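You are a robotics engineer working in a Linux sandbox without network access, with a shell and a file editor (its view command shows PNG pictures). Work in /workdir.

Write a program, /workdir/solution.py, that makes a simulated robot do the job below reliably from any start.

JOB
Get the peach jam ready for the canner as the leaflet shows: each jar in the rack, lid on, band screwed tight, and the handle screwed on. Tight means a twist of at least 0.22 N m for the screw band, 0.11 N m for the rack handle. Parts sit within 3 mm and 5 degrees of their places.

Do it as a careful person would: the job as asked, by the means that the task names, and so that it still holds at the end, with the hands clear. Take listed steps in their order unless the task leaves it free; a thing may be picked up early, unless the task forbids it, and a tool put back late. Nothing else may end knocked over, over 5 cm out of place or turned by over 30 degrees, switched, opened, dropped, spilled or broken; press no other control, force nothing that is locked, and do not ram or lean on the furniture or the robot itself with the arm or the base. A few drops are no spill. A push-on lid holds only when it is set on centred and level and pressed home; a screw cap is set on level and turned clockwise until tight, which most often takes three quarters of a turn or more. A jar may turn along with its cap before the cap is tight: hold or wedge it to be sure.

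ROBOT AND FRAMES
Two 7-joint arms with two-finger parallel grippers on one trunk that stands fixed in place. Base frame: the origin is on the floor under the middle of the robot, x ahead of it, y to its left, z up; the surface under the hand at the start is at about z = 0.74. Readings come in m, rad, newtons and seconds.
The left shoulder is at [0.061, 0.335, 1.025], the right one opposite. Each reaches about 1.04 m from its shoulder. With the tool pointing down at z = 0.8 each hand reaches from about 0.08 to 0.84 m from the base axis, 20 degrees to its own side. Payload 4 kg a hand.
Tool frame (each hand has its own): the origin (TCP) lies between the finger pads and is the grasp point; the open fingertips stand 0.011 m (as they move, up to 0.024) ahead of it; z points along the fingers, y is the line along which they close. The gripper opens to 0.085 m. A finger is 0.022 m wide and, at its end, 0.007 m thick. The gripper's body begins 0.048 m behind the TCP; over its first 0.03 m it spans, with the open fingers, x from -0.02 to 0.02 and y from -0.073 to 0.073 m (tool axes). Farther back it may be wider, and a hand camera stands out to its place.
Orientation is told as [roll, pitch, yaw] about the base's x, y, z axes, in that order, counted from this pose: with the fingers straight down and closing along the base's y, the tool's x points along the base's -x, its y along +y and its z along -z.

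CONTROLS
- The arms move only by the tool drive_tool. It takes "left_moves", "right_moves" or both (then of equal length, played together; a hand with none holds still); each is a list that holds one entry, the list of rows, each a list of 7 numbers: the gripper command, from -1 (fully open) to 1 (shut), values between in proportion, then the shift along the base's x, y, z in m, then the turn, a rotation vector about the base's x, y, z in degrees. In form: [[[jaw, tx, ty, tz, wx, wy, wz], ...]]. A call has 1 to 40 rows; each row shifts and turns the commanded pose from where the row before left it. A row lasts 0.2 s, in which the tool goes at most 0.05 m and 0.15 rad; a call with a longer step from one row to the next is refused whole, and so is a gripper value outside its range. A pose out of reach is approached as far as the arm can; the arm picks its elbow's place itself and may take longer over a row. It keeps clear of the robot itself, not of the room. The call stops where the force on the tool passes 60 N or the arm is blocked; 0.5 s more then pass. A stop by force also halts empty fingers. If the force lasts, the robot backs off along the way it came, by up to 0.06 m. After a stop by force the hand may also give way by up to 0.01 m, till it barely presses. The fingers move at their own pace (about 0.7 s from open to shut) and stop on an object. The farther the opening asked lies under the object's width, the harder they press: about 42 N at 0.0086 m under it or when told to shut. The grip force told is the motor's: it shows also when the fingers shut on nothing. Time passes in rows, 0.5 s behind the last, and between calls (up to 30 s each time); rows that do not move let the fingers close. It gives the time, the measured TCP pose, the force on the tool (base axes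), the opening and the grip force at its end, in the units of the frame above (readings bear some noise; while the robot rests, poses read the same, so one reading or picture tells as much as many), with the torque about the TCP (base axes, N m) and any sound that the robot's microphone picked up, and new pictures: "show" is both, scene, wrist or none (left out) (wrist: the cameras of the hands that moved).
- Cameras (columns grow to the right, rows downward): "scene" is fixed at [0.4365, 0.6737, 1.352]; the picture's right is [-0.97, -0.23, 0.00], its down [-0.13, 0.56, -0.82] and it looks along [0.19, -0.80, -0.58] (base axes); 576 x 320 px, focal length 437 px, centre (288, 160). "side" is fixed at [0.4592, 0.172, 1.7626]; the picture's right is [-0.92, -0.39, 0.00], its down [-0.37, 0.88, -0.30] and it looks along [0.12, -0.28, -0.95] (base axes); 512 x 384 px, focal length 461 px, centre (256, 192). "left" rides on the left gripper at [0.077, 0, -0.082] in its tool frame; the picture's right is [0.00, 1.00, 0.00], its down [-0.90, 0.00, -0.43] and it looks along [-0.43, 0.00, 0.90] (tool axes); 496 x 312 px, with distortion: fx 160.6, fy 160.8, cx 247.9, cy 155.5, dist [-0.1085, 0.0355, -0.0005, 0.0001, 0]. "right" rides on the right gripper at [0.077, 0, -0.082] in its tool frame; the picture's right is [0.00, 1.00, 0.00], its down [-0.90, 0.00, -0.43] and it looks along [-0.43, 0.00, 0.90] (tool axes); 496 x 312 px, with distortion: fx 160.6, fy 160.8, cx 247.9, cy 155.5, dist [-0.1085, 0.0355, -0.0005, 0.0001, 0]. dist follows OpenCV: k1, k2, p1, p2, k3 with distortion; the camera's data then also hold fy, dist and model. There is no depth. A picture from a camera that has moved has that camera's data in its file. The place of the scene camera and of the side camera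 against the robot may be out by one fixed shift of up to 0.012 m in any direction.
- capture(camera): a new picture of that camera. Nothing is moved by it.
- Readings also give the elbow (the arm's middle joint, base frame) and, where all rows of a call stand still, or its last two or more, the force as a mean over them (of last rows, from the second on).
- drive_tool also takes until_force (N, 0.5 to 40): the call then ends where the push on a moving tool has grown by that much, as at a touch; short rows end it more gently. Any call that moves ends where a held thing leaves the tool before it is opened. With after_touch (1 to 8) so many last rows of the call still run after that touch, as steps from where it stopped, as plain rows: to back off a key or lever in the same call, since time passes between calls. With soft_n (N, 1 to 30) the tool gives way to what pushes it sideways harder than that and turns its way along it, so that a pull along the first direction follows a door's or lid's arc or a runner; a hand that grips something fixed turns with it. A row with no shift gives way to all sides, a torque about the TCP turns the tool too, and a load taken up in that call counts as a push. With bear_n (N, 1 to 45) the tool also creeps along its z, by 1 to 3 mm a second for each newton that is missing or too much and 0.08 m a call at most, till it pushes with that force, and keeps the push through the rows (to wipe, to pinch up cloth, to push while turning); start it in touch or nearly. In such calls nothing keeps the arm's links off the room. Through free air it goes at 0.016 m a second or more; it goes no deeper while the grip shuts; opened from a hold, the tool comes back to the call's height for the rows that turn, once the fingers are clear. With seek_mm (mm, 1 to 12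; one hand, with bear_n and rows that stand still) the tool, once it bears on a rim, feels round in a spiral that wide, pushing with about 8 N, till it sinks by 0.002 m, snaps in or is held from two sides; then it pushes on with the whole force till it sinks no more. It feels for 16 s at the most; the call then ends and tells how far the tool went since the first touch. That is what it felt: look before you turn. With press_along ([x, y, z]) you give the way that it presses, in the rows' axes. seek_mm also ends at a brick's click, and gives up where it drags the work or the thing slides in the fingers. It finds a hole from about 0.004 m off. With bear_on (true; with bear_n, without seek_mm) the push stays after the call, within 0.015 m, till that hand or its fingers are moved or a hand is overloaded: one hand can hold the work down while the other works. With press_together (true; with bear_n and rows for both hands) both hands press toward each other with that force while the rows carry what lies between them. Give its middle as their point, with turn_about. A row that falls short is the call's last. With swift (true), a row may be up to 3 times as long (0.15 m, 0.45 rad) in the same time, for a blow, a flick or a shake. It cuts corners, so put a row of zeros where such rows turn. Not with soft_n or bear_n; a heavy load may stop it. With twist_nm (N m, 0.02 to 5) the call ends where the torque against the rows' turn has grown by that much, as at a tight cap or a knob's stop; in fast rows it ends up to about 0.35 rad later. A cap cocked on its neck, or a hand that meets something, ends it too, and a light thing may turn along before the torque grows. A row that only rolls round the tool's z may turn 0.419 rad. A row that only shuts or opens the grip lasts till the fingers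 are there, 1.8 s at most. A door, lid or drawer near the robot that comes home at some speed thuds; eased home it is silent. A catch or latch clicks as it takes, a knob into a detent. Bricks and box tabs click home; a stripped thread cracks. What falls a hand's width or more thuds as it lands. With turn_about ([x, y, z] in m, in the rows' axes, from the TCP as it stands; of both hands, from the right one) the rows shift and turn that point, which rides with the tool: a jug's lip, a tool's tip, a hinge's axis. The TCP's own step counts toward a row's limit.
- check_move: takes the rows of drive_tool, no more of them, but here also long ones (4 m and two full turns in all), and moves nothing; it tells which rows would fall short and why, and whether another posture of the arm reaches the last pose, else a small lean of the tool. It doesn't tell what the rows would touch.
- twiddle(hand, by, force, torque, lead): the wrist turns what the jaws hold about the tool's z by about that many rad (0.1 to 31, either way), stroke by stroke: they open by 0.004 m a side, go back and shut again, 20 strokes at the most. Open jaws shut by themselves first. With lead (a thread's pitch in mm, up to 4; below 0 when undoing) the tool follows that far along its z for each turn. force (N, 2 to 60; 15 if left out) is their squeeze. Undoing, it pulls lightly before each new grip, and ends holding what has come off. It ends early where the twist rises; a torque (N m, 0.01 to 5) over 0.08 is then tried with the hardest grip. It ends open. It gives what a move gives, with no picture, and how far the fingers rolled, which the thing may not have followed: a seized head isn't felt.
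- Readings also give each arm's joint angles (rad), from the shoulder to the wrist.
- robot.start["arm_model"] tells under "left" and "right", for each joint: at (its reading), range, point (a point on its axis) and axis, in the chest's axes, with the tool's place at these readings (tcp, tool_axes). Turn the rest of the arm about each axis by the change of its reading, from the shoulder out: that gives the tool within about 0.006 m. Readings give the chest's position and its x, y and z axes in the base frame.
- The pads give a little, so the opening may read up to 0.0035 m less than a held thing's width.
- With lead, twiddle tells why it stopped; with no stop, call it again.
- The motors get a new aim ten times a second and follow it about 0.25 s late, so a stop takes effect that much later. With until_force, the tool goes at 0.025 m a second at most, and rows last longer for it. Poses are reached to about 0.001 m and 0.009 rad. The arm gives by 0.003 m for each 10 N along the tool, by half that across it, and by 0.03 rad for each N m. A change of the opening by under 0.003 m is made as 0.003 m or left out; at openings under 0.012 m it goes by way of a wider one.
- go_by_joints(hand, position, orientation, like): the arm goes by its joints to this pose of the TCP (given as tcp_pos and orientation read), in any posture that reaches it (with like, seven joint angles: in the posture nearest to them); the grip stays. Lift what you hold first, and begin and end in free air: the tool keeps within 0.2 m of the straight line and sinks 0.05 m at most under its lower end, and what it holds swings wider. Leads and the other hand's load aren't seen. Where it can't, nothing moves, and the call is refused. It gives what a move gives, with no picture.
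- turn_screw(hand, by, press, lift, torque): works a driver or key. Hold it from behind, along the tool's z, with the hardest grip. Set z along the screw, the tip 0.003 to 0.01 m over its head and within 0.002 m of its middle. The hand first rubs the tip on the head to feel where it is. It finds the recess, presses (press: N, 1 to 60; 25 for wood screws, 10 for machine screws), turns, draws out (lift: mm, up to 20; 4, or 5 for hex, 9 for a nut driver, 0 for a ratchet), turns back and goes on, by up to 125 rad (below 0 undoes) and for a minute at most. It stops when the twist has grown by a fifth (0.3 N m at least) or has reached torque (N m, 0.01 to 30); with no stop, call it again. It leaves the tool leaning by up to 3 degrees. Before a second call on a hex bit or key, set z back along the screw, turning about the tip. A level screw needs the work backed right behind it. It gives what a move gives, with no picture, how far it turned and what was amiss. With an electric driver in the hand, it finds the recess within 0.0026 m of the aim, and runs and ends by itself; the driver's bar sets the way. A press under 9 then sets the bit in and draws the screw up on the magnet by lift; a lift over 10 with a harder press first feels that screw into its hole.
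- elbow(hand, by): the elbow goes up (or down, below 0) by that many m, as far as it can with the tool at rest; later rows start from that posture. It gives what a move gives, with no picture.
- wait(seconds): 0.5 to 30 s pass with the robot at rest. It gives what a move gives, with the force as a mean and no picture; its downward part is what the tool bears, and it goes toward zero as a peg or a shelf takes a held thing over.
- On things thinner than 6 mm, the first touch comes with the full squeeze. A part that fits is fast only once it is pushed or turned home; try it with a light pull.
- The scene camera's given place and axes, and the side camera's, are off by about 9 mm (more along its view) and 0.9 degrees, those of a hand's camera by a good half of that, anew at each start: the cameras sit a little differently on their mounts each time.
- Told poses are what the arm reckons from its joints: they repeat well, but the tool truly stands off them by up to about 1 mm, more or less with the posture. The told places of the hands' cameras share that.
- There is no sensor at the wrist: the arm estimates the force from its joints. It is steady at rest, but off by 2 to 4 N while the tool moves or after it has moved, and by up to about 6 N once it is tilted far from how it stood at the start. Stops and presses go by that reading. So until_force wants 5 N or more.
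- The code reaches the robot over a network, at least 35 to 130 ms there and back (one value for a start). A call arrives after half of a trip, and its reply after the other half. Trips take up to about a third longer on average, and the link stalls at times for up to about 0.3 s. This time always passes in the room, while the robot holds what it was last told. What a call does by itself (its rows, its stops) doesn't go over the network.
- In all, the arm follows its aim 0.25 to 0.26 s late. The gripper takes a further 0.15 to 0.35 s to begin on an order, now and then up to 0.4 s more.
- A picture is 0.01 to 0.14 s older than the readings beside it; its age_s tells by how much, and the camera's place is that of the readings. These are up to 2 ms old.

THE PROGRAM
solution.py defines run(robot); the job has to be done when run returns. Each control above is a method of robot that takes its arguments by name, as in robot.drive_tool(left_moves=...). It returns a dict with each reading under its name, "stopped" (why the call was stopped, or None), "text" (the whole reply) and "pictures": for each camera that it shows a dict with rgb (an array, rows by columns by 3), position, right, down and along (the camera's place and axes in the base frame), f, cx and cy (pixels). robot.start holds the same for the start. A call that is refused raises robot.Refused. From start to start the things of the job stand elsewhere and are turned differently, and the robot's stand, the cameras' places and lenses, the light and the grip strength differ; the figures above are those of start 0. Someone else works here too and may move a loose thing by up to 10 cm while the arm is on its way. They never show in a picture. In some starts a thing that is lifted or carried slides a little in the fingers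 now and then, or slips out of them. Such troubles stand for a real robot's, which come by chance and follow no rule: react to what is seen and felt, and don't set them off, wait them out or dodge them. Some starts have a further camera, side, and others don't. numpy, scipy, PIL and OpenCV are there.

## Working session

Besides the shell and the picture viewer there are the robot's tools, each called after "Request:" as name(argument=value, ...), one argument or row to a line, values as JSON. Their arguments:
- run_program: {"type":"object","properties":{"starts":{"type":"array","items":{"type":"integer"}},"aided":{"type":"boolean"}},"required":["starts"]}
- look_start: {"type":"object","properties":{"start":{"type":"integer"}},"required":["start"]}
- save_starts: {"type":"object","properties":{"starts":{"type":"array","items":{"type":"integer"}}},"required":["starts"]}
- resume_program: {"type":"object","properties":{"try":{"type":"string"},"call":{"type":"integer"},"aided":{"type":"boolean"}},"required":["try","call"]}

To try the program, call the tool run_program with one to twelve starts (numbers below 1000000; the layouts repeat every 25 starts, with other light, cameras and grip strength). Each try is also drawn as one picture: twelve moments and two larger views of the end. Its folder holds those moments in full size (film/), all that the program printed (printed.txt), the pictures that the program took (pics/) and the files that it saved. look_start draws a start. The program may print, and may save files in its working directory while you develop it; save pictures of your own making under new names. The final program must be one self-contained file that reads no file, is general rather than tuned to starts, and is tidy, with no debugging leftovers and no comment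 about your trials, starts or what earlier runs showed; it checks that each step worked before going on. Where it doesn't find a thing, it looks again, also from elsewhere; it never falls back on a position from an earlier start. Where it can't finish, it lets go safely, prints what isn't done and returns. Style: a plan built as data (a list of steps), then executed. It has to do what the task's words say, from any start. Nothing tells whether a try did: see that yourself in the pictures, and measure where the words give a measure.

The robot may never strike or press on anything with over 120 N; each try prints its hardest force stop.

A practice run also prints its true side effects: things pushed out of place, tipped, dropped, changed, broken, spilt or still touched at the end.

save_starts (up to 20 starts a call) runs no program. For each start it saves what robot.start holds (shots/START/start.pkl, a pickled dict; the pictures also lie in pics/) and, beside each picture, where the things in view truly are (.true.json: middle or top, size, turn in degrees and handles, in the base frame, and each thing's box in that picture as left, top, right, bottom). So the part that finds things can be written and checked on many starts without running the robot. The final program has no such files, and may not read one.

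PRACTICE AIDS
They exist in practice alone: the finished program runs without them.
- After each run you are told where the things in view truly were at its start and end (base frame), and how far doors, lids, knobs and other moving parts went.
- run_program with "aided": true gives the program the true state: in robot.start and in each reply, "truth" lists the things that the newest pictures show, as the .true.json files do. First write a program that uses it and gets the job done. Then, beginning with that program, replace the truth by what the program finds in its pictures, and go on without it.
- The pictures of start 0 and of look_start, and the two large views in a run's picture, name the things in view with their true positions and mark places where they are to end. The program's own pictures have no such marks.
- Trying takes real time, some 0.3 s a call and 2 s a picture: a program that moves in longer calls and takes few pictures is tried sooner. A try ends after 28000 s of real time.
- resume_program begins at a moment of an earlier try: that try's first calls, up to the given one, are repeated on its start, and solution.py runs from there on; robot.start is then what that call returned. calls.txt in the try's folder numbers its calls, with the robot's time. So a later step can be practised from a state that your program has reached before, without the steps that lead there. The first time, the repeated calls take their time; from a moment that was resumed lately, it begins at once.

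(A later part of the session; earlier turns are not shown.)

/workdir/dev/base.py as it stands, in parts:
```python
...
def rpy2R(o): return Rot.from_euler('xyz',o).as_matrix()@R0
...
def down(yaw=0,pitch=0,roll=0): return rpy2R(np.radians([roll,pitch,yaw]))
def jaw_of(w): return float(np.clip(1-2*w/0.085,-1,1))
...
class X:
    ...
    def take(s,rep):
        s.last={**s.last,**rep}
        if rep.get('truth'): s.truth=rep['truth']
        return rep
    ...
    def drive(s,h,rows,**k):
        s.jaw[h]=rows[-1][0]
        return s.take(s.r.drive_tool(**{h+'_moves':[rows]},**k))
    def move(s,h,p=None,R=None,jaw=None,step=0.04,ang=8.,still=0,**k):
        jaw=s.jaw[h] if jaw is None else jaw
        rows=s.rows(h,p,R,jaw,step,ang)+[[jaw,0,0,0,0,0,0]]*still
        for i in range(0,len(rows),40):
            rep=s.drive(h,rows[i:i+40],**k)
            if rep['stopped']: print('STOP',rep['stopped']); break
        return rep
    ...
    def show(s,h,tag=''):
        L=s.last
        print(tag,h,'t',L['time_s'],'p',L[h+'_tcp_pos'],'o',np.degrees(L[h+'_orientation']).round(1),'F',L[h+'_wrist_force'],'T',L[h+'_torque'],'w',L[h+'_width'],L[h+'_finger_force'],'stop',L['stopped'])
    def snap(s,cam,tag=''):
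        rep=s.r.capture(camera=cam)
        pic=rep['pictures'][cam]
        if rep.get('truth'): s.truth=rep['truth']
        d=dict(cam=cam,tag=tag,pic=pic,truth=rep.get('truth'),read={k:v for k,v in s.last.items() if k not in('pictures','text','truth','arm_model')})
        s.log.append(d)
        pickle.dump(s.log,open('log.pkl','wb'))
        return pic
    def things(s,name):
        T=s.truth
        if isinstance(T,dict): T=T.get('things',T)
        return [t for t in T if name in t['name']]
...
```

View /workdir/v/a.png

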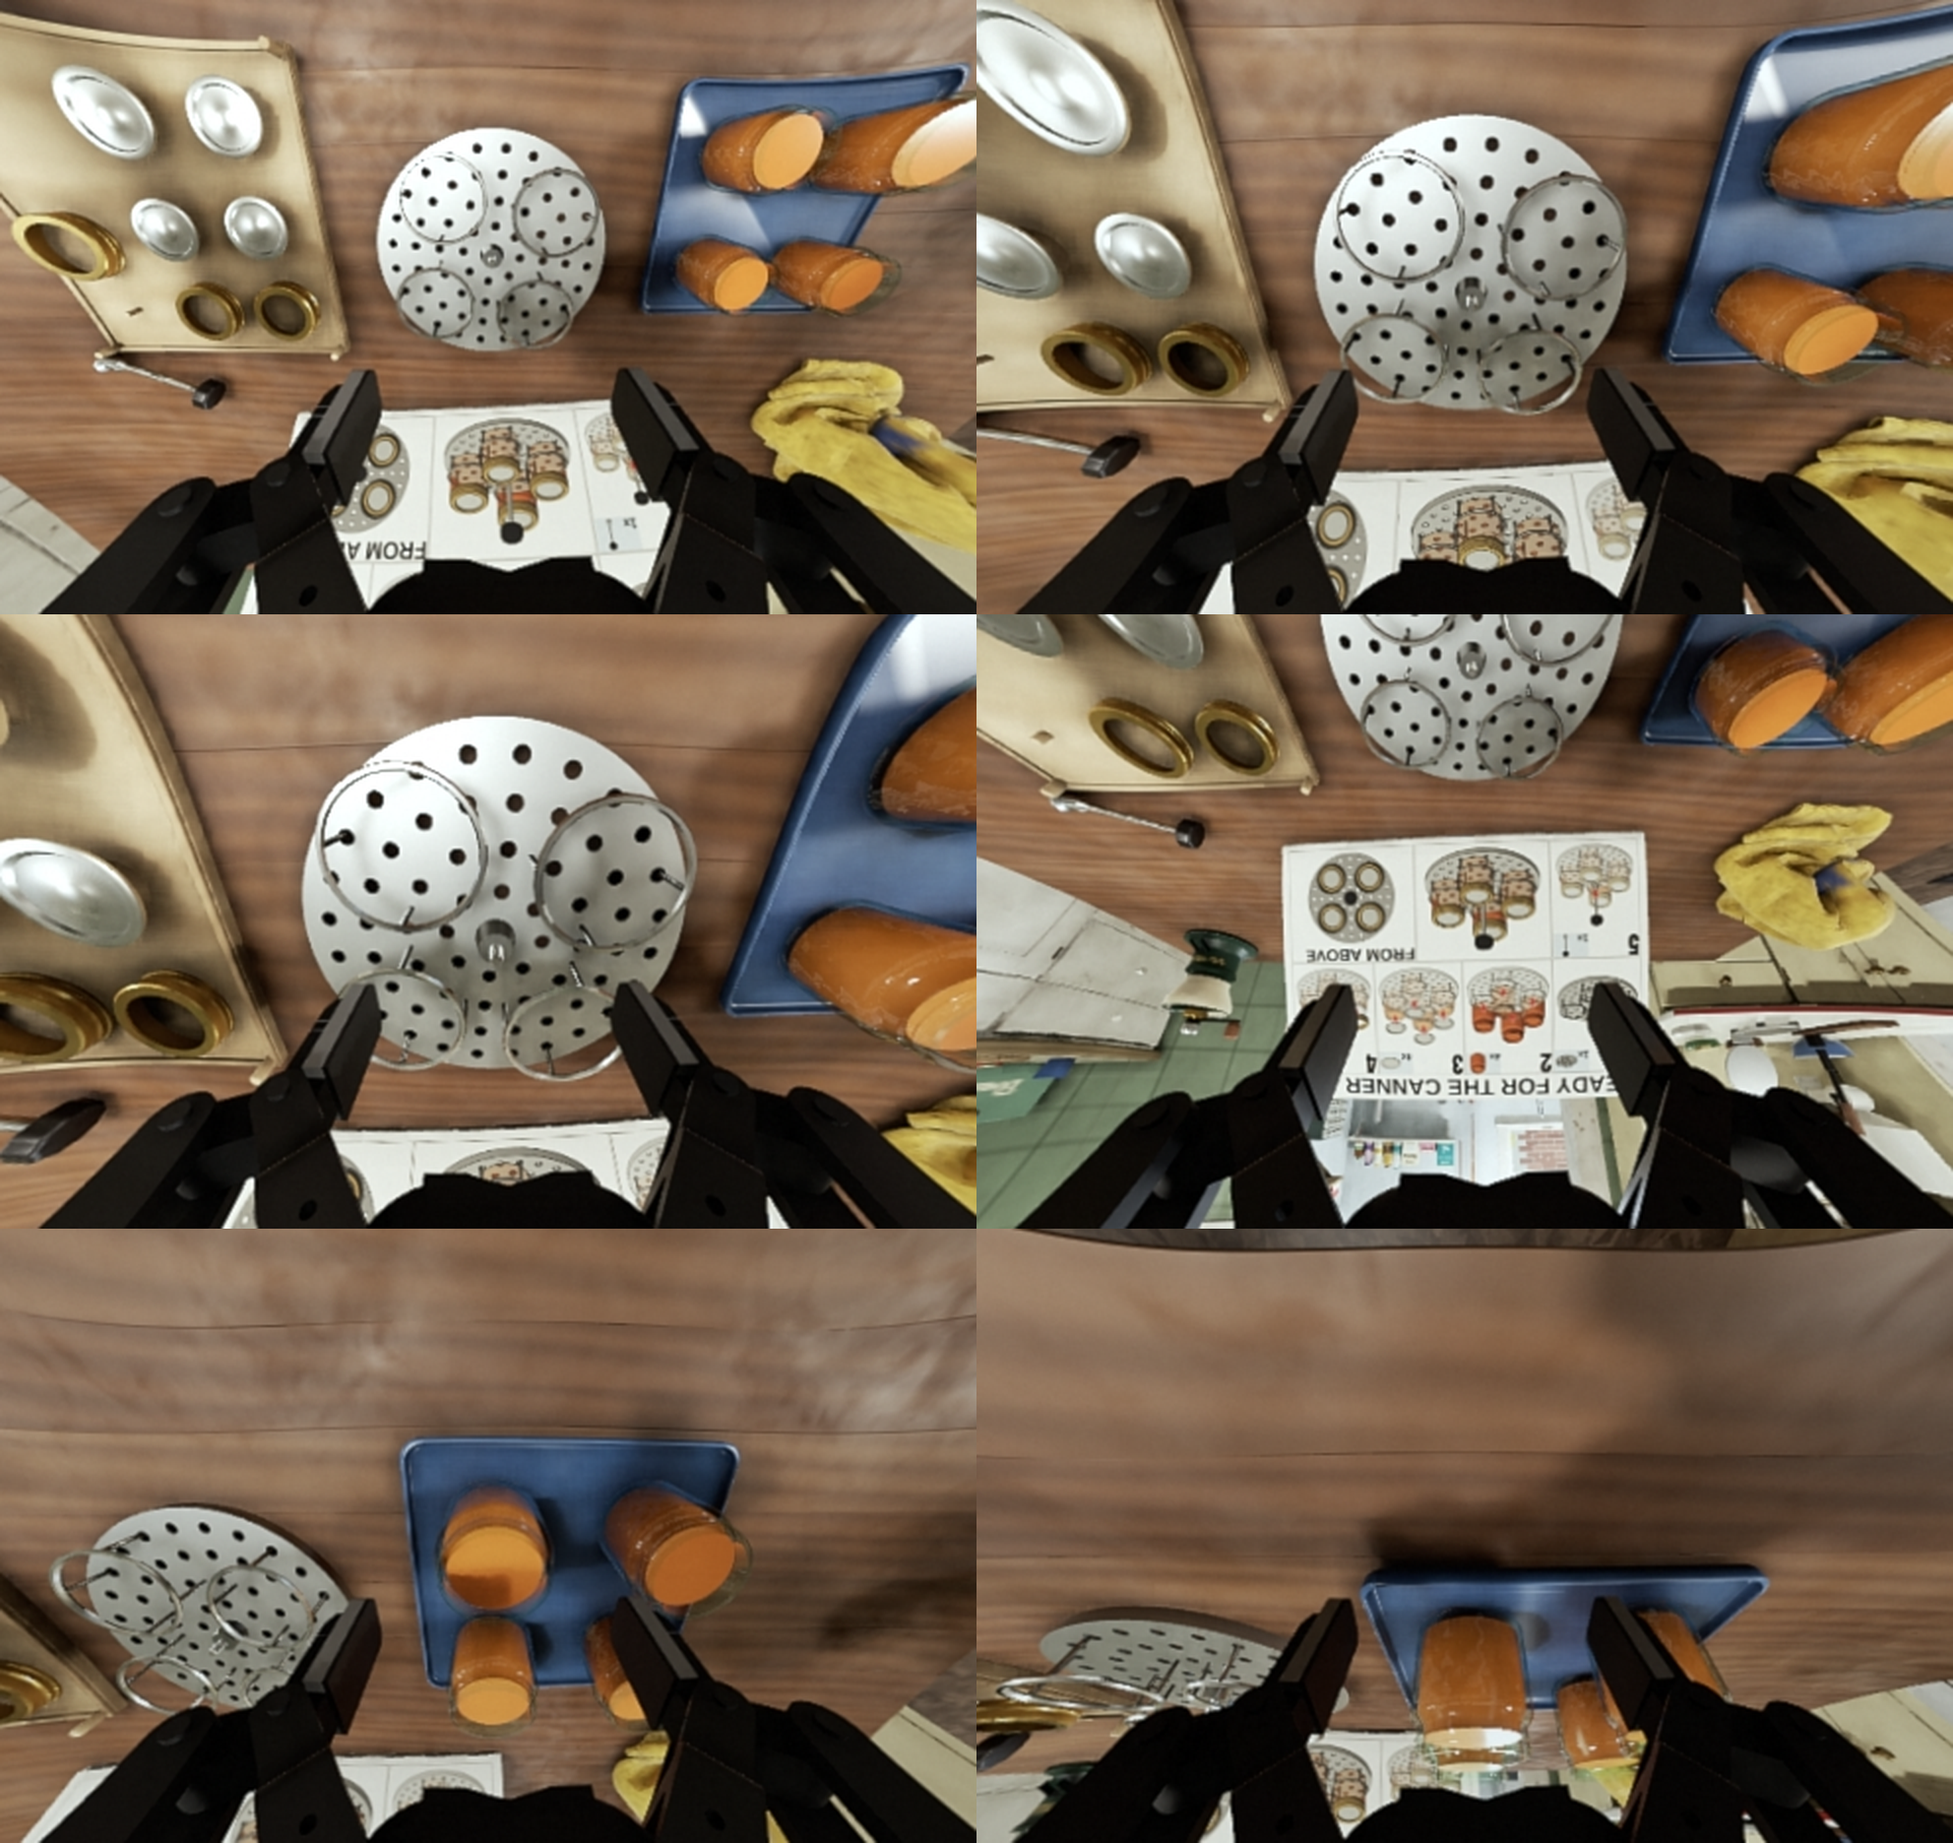

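View /workdir/v/b.png

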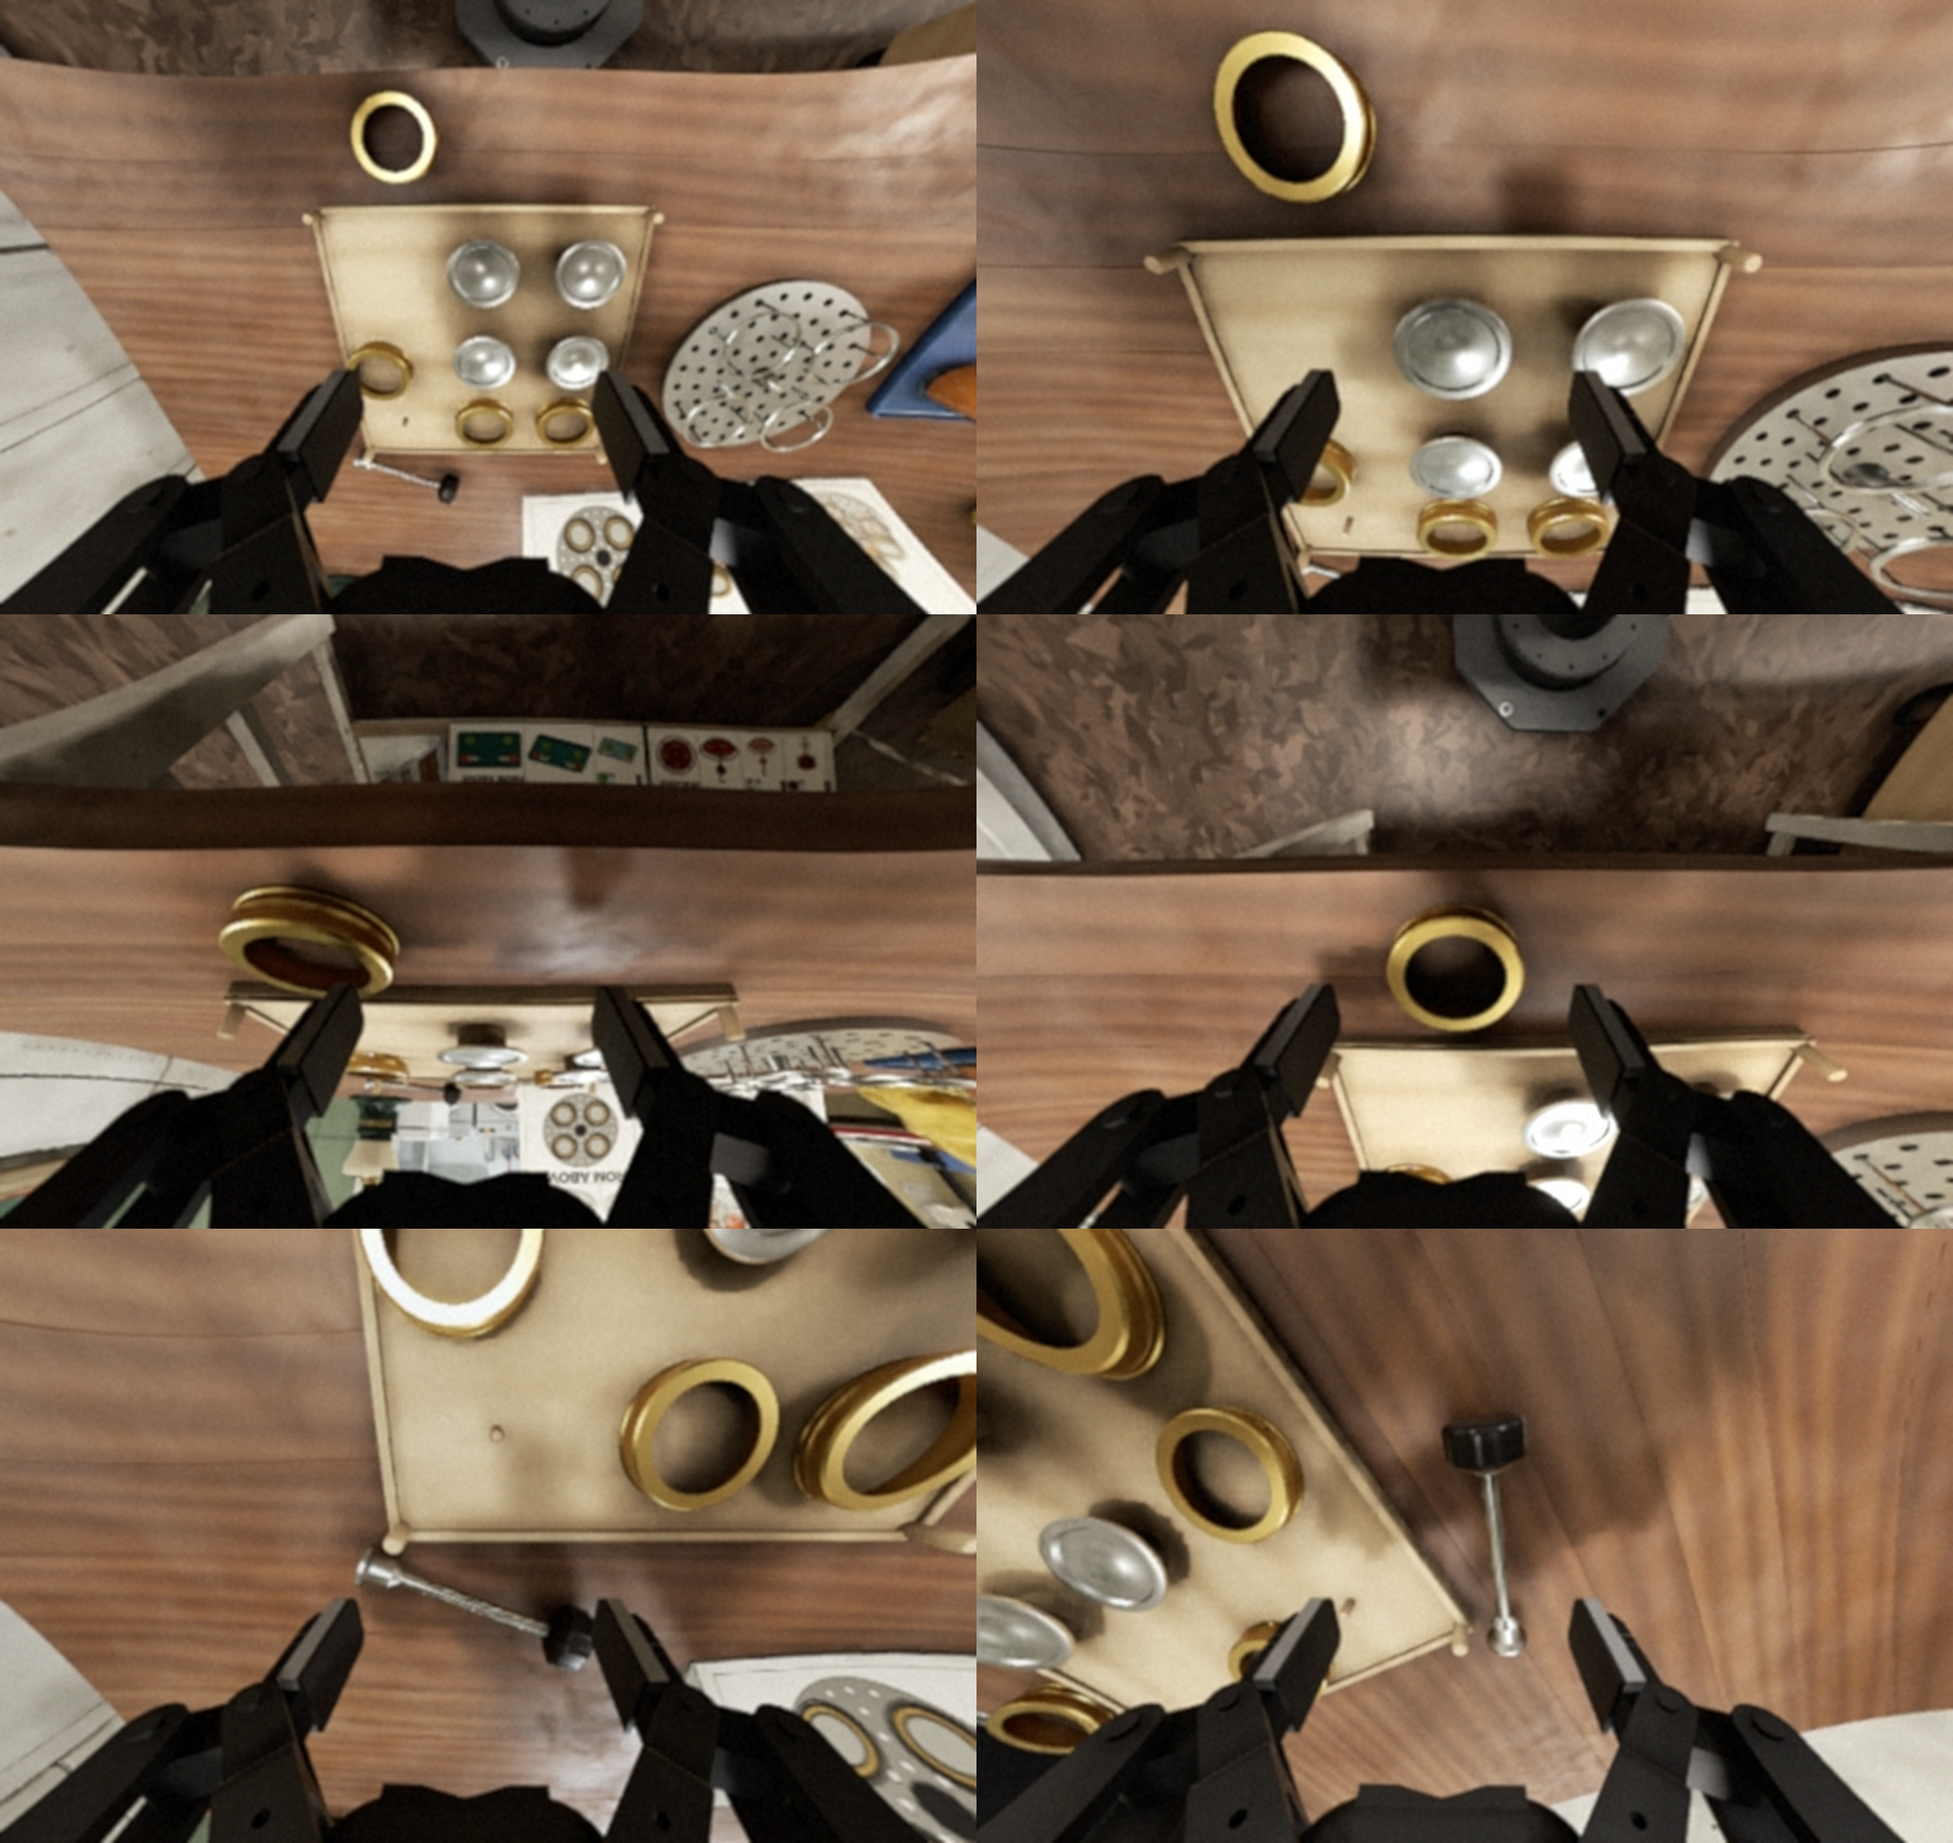

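```bash
cd /workdir/dev; cat > vis.py <<'E'
import numpy as np, cv2, pickle
from scipy.spatial.transform import Rotation as Rot
from base import *
class Cam:
    def __init__(s,pic,corr=None):
        s.rgb=pic['rgb']; s.C=np.array(pic['position'],float)
        R=np.array([pic['right'],pic['down'],pic['along']],float).T
        u,_,v=np.linalg.svd(R); s.R=u@v
        s.f=np.array([pic['f'],pic.get('fy',pic['f'])]); s.c=np.array([pic['cx'],pic['cy']])
        s.d=np.array(pic.get('dist',[0]*5),float)
        if corr is not None:
            s.C=s.C+s.R@corr[:3]; s.R=s.R@Rot.from_rotvec(corr[3:6]).as_matrix()
            if len(corr)>6:
                s.f=s.f*(1+corr[6]); s.c=s.c+corr[7:9]
            if len(corr)>9: s.d=s.d+np.array([corr[9],corr[10],0,0,0])
    def proj(s,P):
        Q=(np.asarray(P)-s.C)@s.R
        z=np.maximum(Q[...,2],1e-4); x=Q[...,0]/z; y=Q[...,1]/z
        r2=x*x+y*y; k1,k2,p1,p2,k3=s.d
        g=1+r2*(k1+r2*(k2+r2*k3))
        return np.stack([x*g+2*p1*x*y+p2*(r2+2*x*x),y*g+p1*(r2+2*y*y)+2*p2*x*y],-1)*s.f+s.c
    def rays(s,uv):
        uv=np.asarray(uv,float).reshape(-1,1,2)
        K=np.array([[s.f[0],0,s.c[0]],[0,s.f[1],s.c[1]],[0,0,1]])
        n=cv2.undistortPointsIter(uv,K,s.d,None,None,(3,50,1e-9)).reshape(-1,2)
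        return np.c_[n,np.ones(len(n))]@s.R.T
    def hit(s,uv,z):
        d=s.rays(uv); return s.C+d*((z-s.C[2])/d[:,2])[:,None]
    def plan(s,c,z,half,res=0.0005):
        n=int(2*half/res); g=(np.arange(n)-(n-1)/2)*res
        P=np.stack([c[0]-g[:,None]+0*g[None],c[1]-g[None]+0*g[:,None],np.full((n,n),z)],-1)
        uv=s.proj(P).astype(np.float32)
        return cv2.remap(s.rgb,uv[...,0],uv[...,1],cv2.INTER_CUBIC)
def save(name,ims,cols=3):
    h=max(i.shape[0] for i in ims);w=max(i.shape[1] for i in ims)
    rows=(len(ims)+cols-1)//cols
    M=np.zeros((rows*h,cols*w,3),np.uint8)
    for k,i in enumerate(ims):
        if i.ndim==2: i=np.dstack([i]*3)
        M[(k//cols)*h:(k//cols)*h+i.shape[0],(k%cols)*w:(k%cols)*w+i.shape[1]]=np.clip(i,0,255)
    cv2.imwrite('/workdir/v/'+name+'.png',M[...,::-1])
E
cat > a1.py <<'E'
from vis import *
from scipy.optimize import least_squares
from scipy.spatial import cKDTree
L=pickle.load(open('../runs/004_start3/log.pkl','rb'))
V=[l for l in L if l['tag']=='rack']
c=np.array([0.593,0.116])
for l in V:
    p=np.array(l['read']['left_tcp_pos']);R=rpy2R(l['read']['left_orientation']); cam=Cam(l['pic'])
    print(R.T@(cam.C-p), (R.T@cam.R).T.ravel(), l['pic']['age_s'])
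save('a',[Cam(l['pic']).plan(c,0.747,0.11) for l in V])
E
python3 a1.py
```

```text
[ 0.0773 -0.0007 -0.0813] [-0.0011  1.      0.0012 -0.9026 -0.0005 -0.4304 -0.4304 -0.0016  0.9026] 0.03
[ 0.0771 -0.0006 -0.0814] [ 0.0011  1.     -0.0015 -0.9029  0.0004 -0.4299 -0.4299  0.0019  0.9029] 0.028
[ 0.077  -0.0009 -0.0818] [-0.0003  1.     -0.0018 -0.9037 -0.001  -0.4281 -0.4281  0.0015  0.9037] 0.037
[ 0.0767 -0.0004 -0.0814] [ 0.0008  1.      0.0009 -0.9029  0.0011 -0.4298 -0.4298 -0.0004  0.9029] 0.055
[ 0.0775 -0.0006 -0.0814] [ 0.0002  1.     -0.001  -0.9028 -0.0003 -0.43   -0.43    0.001   0.9028] 0.045
```

View /workdir/v/a.png

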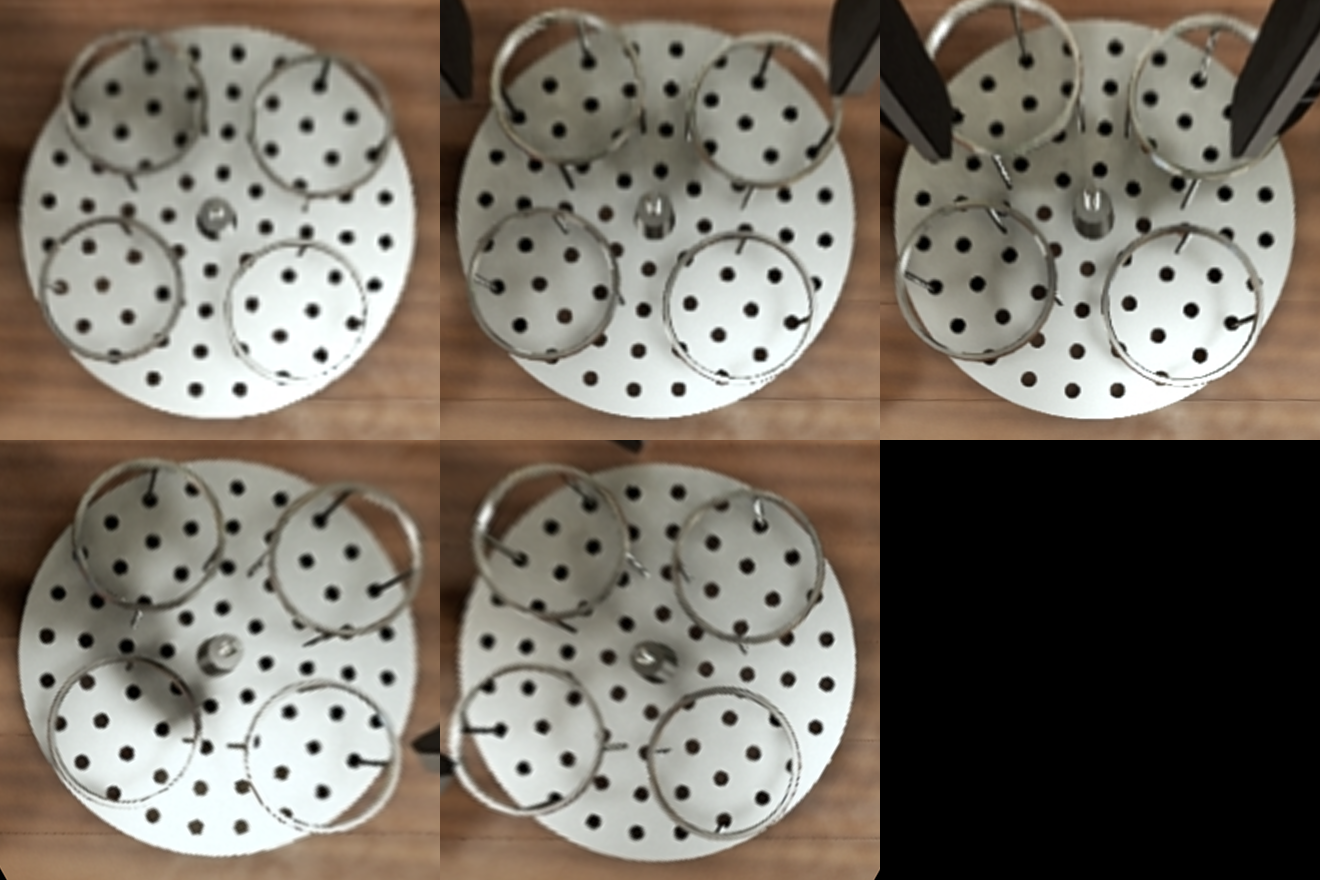

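```bash
cd /workdir/dev; cat > a2.py <<'E'
from vis import *
from scipy.optimize import least_squares
from scipy.spatial import cKDTree
from scipy import ndimage as ni
L=pickle.load(open('../runs/004_start3/log.pkl','rb'))
V=[l for l in L if l['tag']=='rack']
c=np.array([0.593,0.116]); yaw=np.radians(-97)
def holes(cam,z=0.747):
    res=0.0005;half=0.11
    im=cam.plan(c,z,half,res).astype(float).mean(-1)
    bg=cv2.morphologyEx(im,cv2.MORPH_CLOSE,cv2.getStructuringElement(cv2.MORPH_ELLIPSE,(25,25)))
    d=1-im/bg
    lab,n=ni.label(d>0.45)
    out=[];N=im.shape[0]
    for i,sl in enumerate(ni.find_objects(lab)):
        m=lab==i+1;a=m.sum()
        if not 100<a<260: continue
        yy,xx=np.nonzero(m); ev=np.linalg.eigvalsh(np.cov(yy,xx))
        if ev[1]/ev[0]>1.35: continue
        out.append([c[0]-(yy.mean()-(N-1)/2)*res,c[1]-(xx.mean()-(N-1)/2)*res,z,np.sqrt(a/np.pi)*res])
    return np.array(out)
H=[holes(Cam(l['pic'])) for l in V]
print([len(h) for h in H], np.mean(np.vstack(H)[:,3]))
uv=[Cam(l['pic']).proj(h[:,:3]) for l,h in zip(V,H)]
allp=np.vstack(H)[:,:2]
from scipy.cluster.hierarchy import fclusterdata
ids=fclusterdata(allp,0.006,'distance')-1
n=ids.max()+1;P0=np.array([allp[ids==i].mean(0) for i in range(n)])
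vi=np.concatenate([[k]*len(h) for k,h in enumerate(H)]);UV=np.vstack(uv)
def res(x):
    P=np.c_[x[7:].reshape(-1,2),np.full(n,x[6])]
    return np.concatenate([(Cam(l['pic'],x[:6]).proj(P[ids[vi==k]])-UV[vi==k]).ravel() for k,l in enumerate(V)])
r=least_squares(res,np.r_[np.zeros(6),0.747,P0.ravel()],loss='soft_l1',f_scale=0.3,x_scale=0.001)
print(r.x[:7],np.std(res(r.x)),np.median(abs(res(r.x))))
P=r.x[7:].reshape(-1,2)-c
rr=np.hypot(*P.T);a=np.degrees(np.arctan2(P[:,1],P[:,0])-yaw)%360
for lo,hi in[(0,.03),(.03,.052),(.052,.073),(.073,.1)]:
    m=(rr>lo)&(rr<hi);print(m.sum(),rr[m].mean(),rr[m].std(),np.sort(a[m]).round(1))
np.save('corr3L.npy',r.x[:6])
save('a',[Cam(l['pic'],r.x[:6]).plan(c,0.7715,0.11) for l in V])
E
python3 a2.py
```

```text
[41, 42, 40, 44, 40] 0.0036108264168017825
[-0.0125  0.002   0.0037  0.0015  0.0602 -0.0959  0.7497] 0.10680041288331414 0.06446652772254424
8 0.024087452062729827 0.0004548186719622628 [  5.8  52.   97.8 142.7 186.7 230.2 274.9 320.1]
12 0.04406086782636704 0.00047810349979079476 [  6.   36.5  67.   97.2 126.9 156.9 186.7 215.9 246.  275.5 305.5 335.7]
20 0.06411640748410141 0.0005268339101959613 [  6.2  24.2  42.4  60.6  78.8  96.8 115.  132.8 150.7 168.6 186.3 204.2 222.1 239.9 257.9 275.7 293.6 311.8 329.8 347.9]
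20 0.08317347392672175 0.0005791048396728577 [  6.2  21.3  51.5  66.6  81.6  96.7 111.7 126.9 141.7 171.5 186.3 201.4 216.1 231.1 246.1 260.9 275.9 290.9 320.9 351.3]
```

```bash
cd /workdir/dev; cat > e2.py <<'E'
def run(robot):
    x=X(robot)
    rt=x.things('canning rack')[0]; rack=np.array(rt['centre']); ry=rt['yaw']
    H=np.array(x.things('handle')[0]['centre'])
    lids=[np.array(t['centre']) for t in x.things('flat')]
    bands=[np.array(t['centre']) for t in x.things('band')]
    jars=[np.array(t['centre']) for t in x.things('jam jar')]
    for h,sg in(('left',1),('right',-1)):
        for (dx,dy,z,yaw,pit,rol) in [(0,0,0.90,0,0,0),(0.07,0.0,0.83,0,0,0),(0.0,0.0,0.83,-70,0,0),(0.0,0.0,0.83,70,0,0),(-0.06,0,0.82,0,-20,0),(0.03,0.06*sg,0.83,0,0,-25*sg),(0.05,0.0,0.84,0,20,0),(0,0,0.85,130*sg,0,0)]:
            x.move(h,[rack[0]+dx,rack[1]+dy,z],down(yaw,pit,rol)); x.show(h)
            x.take(robot.wait(seconds=0.5)); x.show(h,'  w'); x.snap(h,'rack')
        x.move(h,[rack[0],rack[1],0.93],down(0))
        x.move(h,[0.45,0.116+0.25*sg,0.93],down(0))
        if h=='left':
            x.move(h,[0.43,0.116,0.9],down(0))
            for w in(0.085,0.06,0.05,0.03,0.006):
                x.move(h,[0.43,0.116,0.772],down(0),jaw=jaw_of(w),still=2)
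                x.move(h,[0.43,0.116,0.74],None,step=0.002,until_force=6); x.show(h,'touch')
                x.take(robot.wait(seconds=0.5)); x.show(h,'  w')
                for k in range(2):
                    x.drive(h,[[x.jaw[h],0,0,0.001,0,0,0]]); x.show(h,'  up1')
            x.move(h,[0.43,0.116,0.93],down(0),jaw=-1)
            x.move(h,[0.45,0.116+0.25*sg,0.93],down(0))
E
cat base.py e2.py > ../solution.py
```

```text
(no output)
```

Request:
run_program(
  starts=[3],
  aided=true,
)

```text
start 3: the program ran to its end; ended at 116 s after 80 calls; force stops 0; side effects: none; picture: runs/005_start3/film.png
truly, at the start (base frame, m): small canning rack middle [0.593, 0.116, 0.757], turned -97.0 degrees; little peach jam jar middle [0.6, 0.395, 0.775], turned -90.0 degrees; flat canning lid middle [0.487, -0.072, 0.763], turned -90.0 degrees; little peach jam jar middle [0.6, 0.305, 0.775], turned -90.0 degrees; flat canning lid middle [0.487, -0.15, 0.763], turned -90.0 degrees; little peach jam jar middle [0.51, 0.395, 0.775], turned -90.0 degrees; flat canning lid middle [0.565, -0.072, 0.763], turned -90.0 degrees; little peach jam jar middle [0.51, 0.305, 0.775], turned -90.0 degrees; flat canning lid middle [0.565, -0.15, 0.763], turned -90.0 degrees; screw band middle [0.397, -0.208, 0.747], turned 10.0 degrees; screw band middle [0.581, -0.242, 0.755], turned -101.0 degrees; screw band middle [0.643, -0.072, 0.755], turned -90.0 degrees; screw band middle [0.643, -0.15, 0.755], turned -90.0 degrees; rack handle middle [0.723, -0.236, 0.753], turned -30.0 degrees; blue enamel jar tray middle [0.555, 0.35, 0.745], turned -90.0 degrees; lid drying board middle [0.565, -0.15, 0.753], turned -90.0 degrees
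truly, at the end (base frame, m): small canning rack middle [0.593, 0.116, 0.757], turned -97.0 degrees; little peach jam jar middle [0.6, 0.395, 0.775], turned -90.0 degrees; flat canning lid middle [0.487, -0.072, 0.763], turned -90.0 degrees; little peach jam jar middle [0.6, 0.305, 0.775], turned -90.0 degrees; flat canning lid middle [0.487, -0.15, 0.763], turned -90.0 degrees; little peach jam jar middle [0.51, 0.395, 0.775], turned -90.0 degrees; flat canning lid middle [0.565, -0.072, 0.763], turned -90.0 degrees; little peach jam jar middle [0.51, 0.305, 0.775], turned -90.0 degrees; flat canning lid middle [0.565, -0.15, 0.763], turned -90.0 degrees; screw band middle [0.397, -0.208, 0.747], turned 10.0 degrees; screw band middle [0.581, -0.242, 0.755], turned -101.0 degrees; screw band middle [0.643, -0.072, 0.755], turned -90.0 degrees; screw band middle [0.643, -0.15, 0.755], turned -90.0 degrees; rack handle middle [0.723, -0.236, 0.753], turned -30.0 degrees; blue enamel jar tray middle [0.555, 0.35, 0.745], turned -90.0 degrees; lid drying board middle [0.565, -0.15, 0.753], turned -90.0 degrees
se now lies on the row's line, as far along as the tool got
  w left t 70.0 p [0.4304, 0.1161, 0.7641] o [ 0.   0.  -0.2] F [1.1, 0.1, 1.6] T [-0.09, 0.18, 0.12] w 0.0067 0.1 stop None
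  up1 left t 70.8 p [0.4304, 0.1158, 0.7649] o [ 0.   0.  -0.2] F [0.2, -0.2, 0.0] T [0.22, 0.1, -0.1] w 0.0067 0.0 stop None
  up1 left t 71.6 p [0.4305, 0.1158, 0.7664] o [ 0.   0.  -0.2] F [0.2, -0.4, -0.8] T [0.24, 0.17, -0.22] w 0.0067 0.1 stop None
 right t 77.9 p [0.5934, 0.1155, 0.8997] o [-0.1  0.1 -0.1] F [-0.4, 1.4, -0.3] T [-0.23, -0.47, -0.05] w 0.0852 0.0 stop None
  w right t 79.0 p [0.5935, 0.1155, 0.8998] o [0. 0. 0.] F [-0.8, 1.7, -0.2] T [-0.28, -0.48, -0.06] w 0.0852 0.1 stop None
 right t 80.6 p [0.6271, 0.115, 0.8646] o [ 0.2 -0.1  0. ] F [-2.5, -1.3, -0.1] T [0.19, -0.43, -0.11] w 0.0852 0.1 stop None
  w right t 81.7 p [0.6272, 0.1149, 0.8648] o [ 0.2 -0.1  0. ] F [-2.6, -1.4, -0.2] T [0.2, -0.44, -0.1] w 0.0852 0.1 stop None
 right t 84.2 p [0.5927, 0.1158, 0.8297] o [  0.    0.  -70.4] F [-1.0, -1.5, 0.3] T [0.29, -0.31, -0.05] w 0.0852 0.1 stop None
  w right t 85.3 p [0.5928, 0.1156, 0.8294] o [  0.    0.  -70.2] F [-1.0, -1.4, 0.3] T [0.29, -0.3, -0.07] w 0.0852 0.0 stop None
 right t 90.5 p [0.5919, 0.1157, 0.8286] o [ 0.  -0.1 55.4] F [-1.3, 1.4, 0.7] T [-0.26, -0.54, -0.16] w 0.0852 0.0 stop None
  w right t 91.7 p [0.5921, 0.1158, 0.8291] o [-0.1 -0.1 55.4] F [-1.3, 1.4, 0.7] T [-0.25, -0.55, -0.15] w 0.0852 0.0 stop None
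 right t 94.0 p [0.5336, 0.1157, 0.8205] o [  0.2 -20.2  -0.1] F [-2.4, 0.6, -2.9] T [0.06, -0.64, -0.04] w 0.0852 0.1 stop None
  w right t 95.2 p [0.5337, 0.1158, 0.8206] o [  0.2 -20.1   0.1] F [-2.4, 0.6, -2.9] T [0.04, -0.64, -0.05] w 0.0852 0.1 stop None
 right t 97.5 p [0.6219, 0.0572, 0.83] o [24.8 -0.1  0. ] F [-2.0, -0.6, -2.1] T [0.16, -0.46, -0.46] w 0.0852 0.0 stop None
  w right t 98.6 p [0.622, 0.0572, 0.83] o [24.8 -0.1  0. ] F [-1.9, -0.8, -2.0] T [0.17, -0.45, -0.45] w 0.0852 0.0 stop None
 right t 101.4 p [0.6337, 0.0889, 0.835] o [11.5 11.   1.1] F [-1.7, -0.8, -0.6] T [0.13, -0.41, -0.15] w 0.0852 0.1 stop None
  w right t 102.5 p [0.6338, 0.0888, 0.8351] o [11.5 11.   1.1] F [-1.7, -0.9, -0.5] T [0.15, -0.41, -0.15] w 0.0852 0.1 stop None
 right t 107.0 p [0.5932, 0.1161, 0.8508] o [  -0.1    0.1 -130.1] F [-2.0, -1.1, -1.2] T [0.19, -0.5, -0.14] w 0.0852 0.1 stop None
  w right t 108.1 p [0.5932, 0.116, 0.8506] o [  -0.1    0.1 -130. ] F [-1.9, -1.2, -1.1] T [0.22, -0.48, -0.13] w 0.0852 0.0 stop None
```

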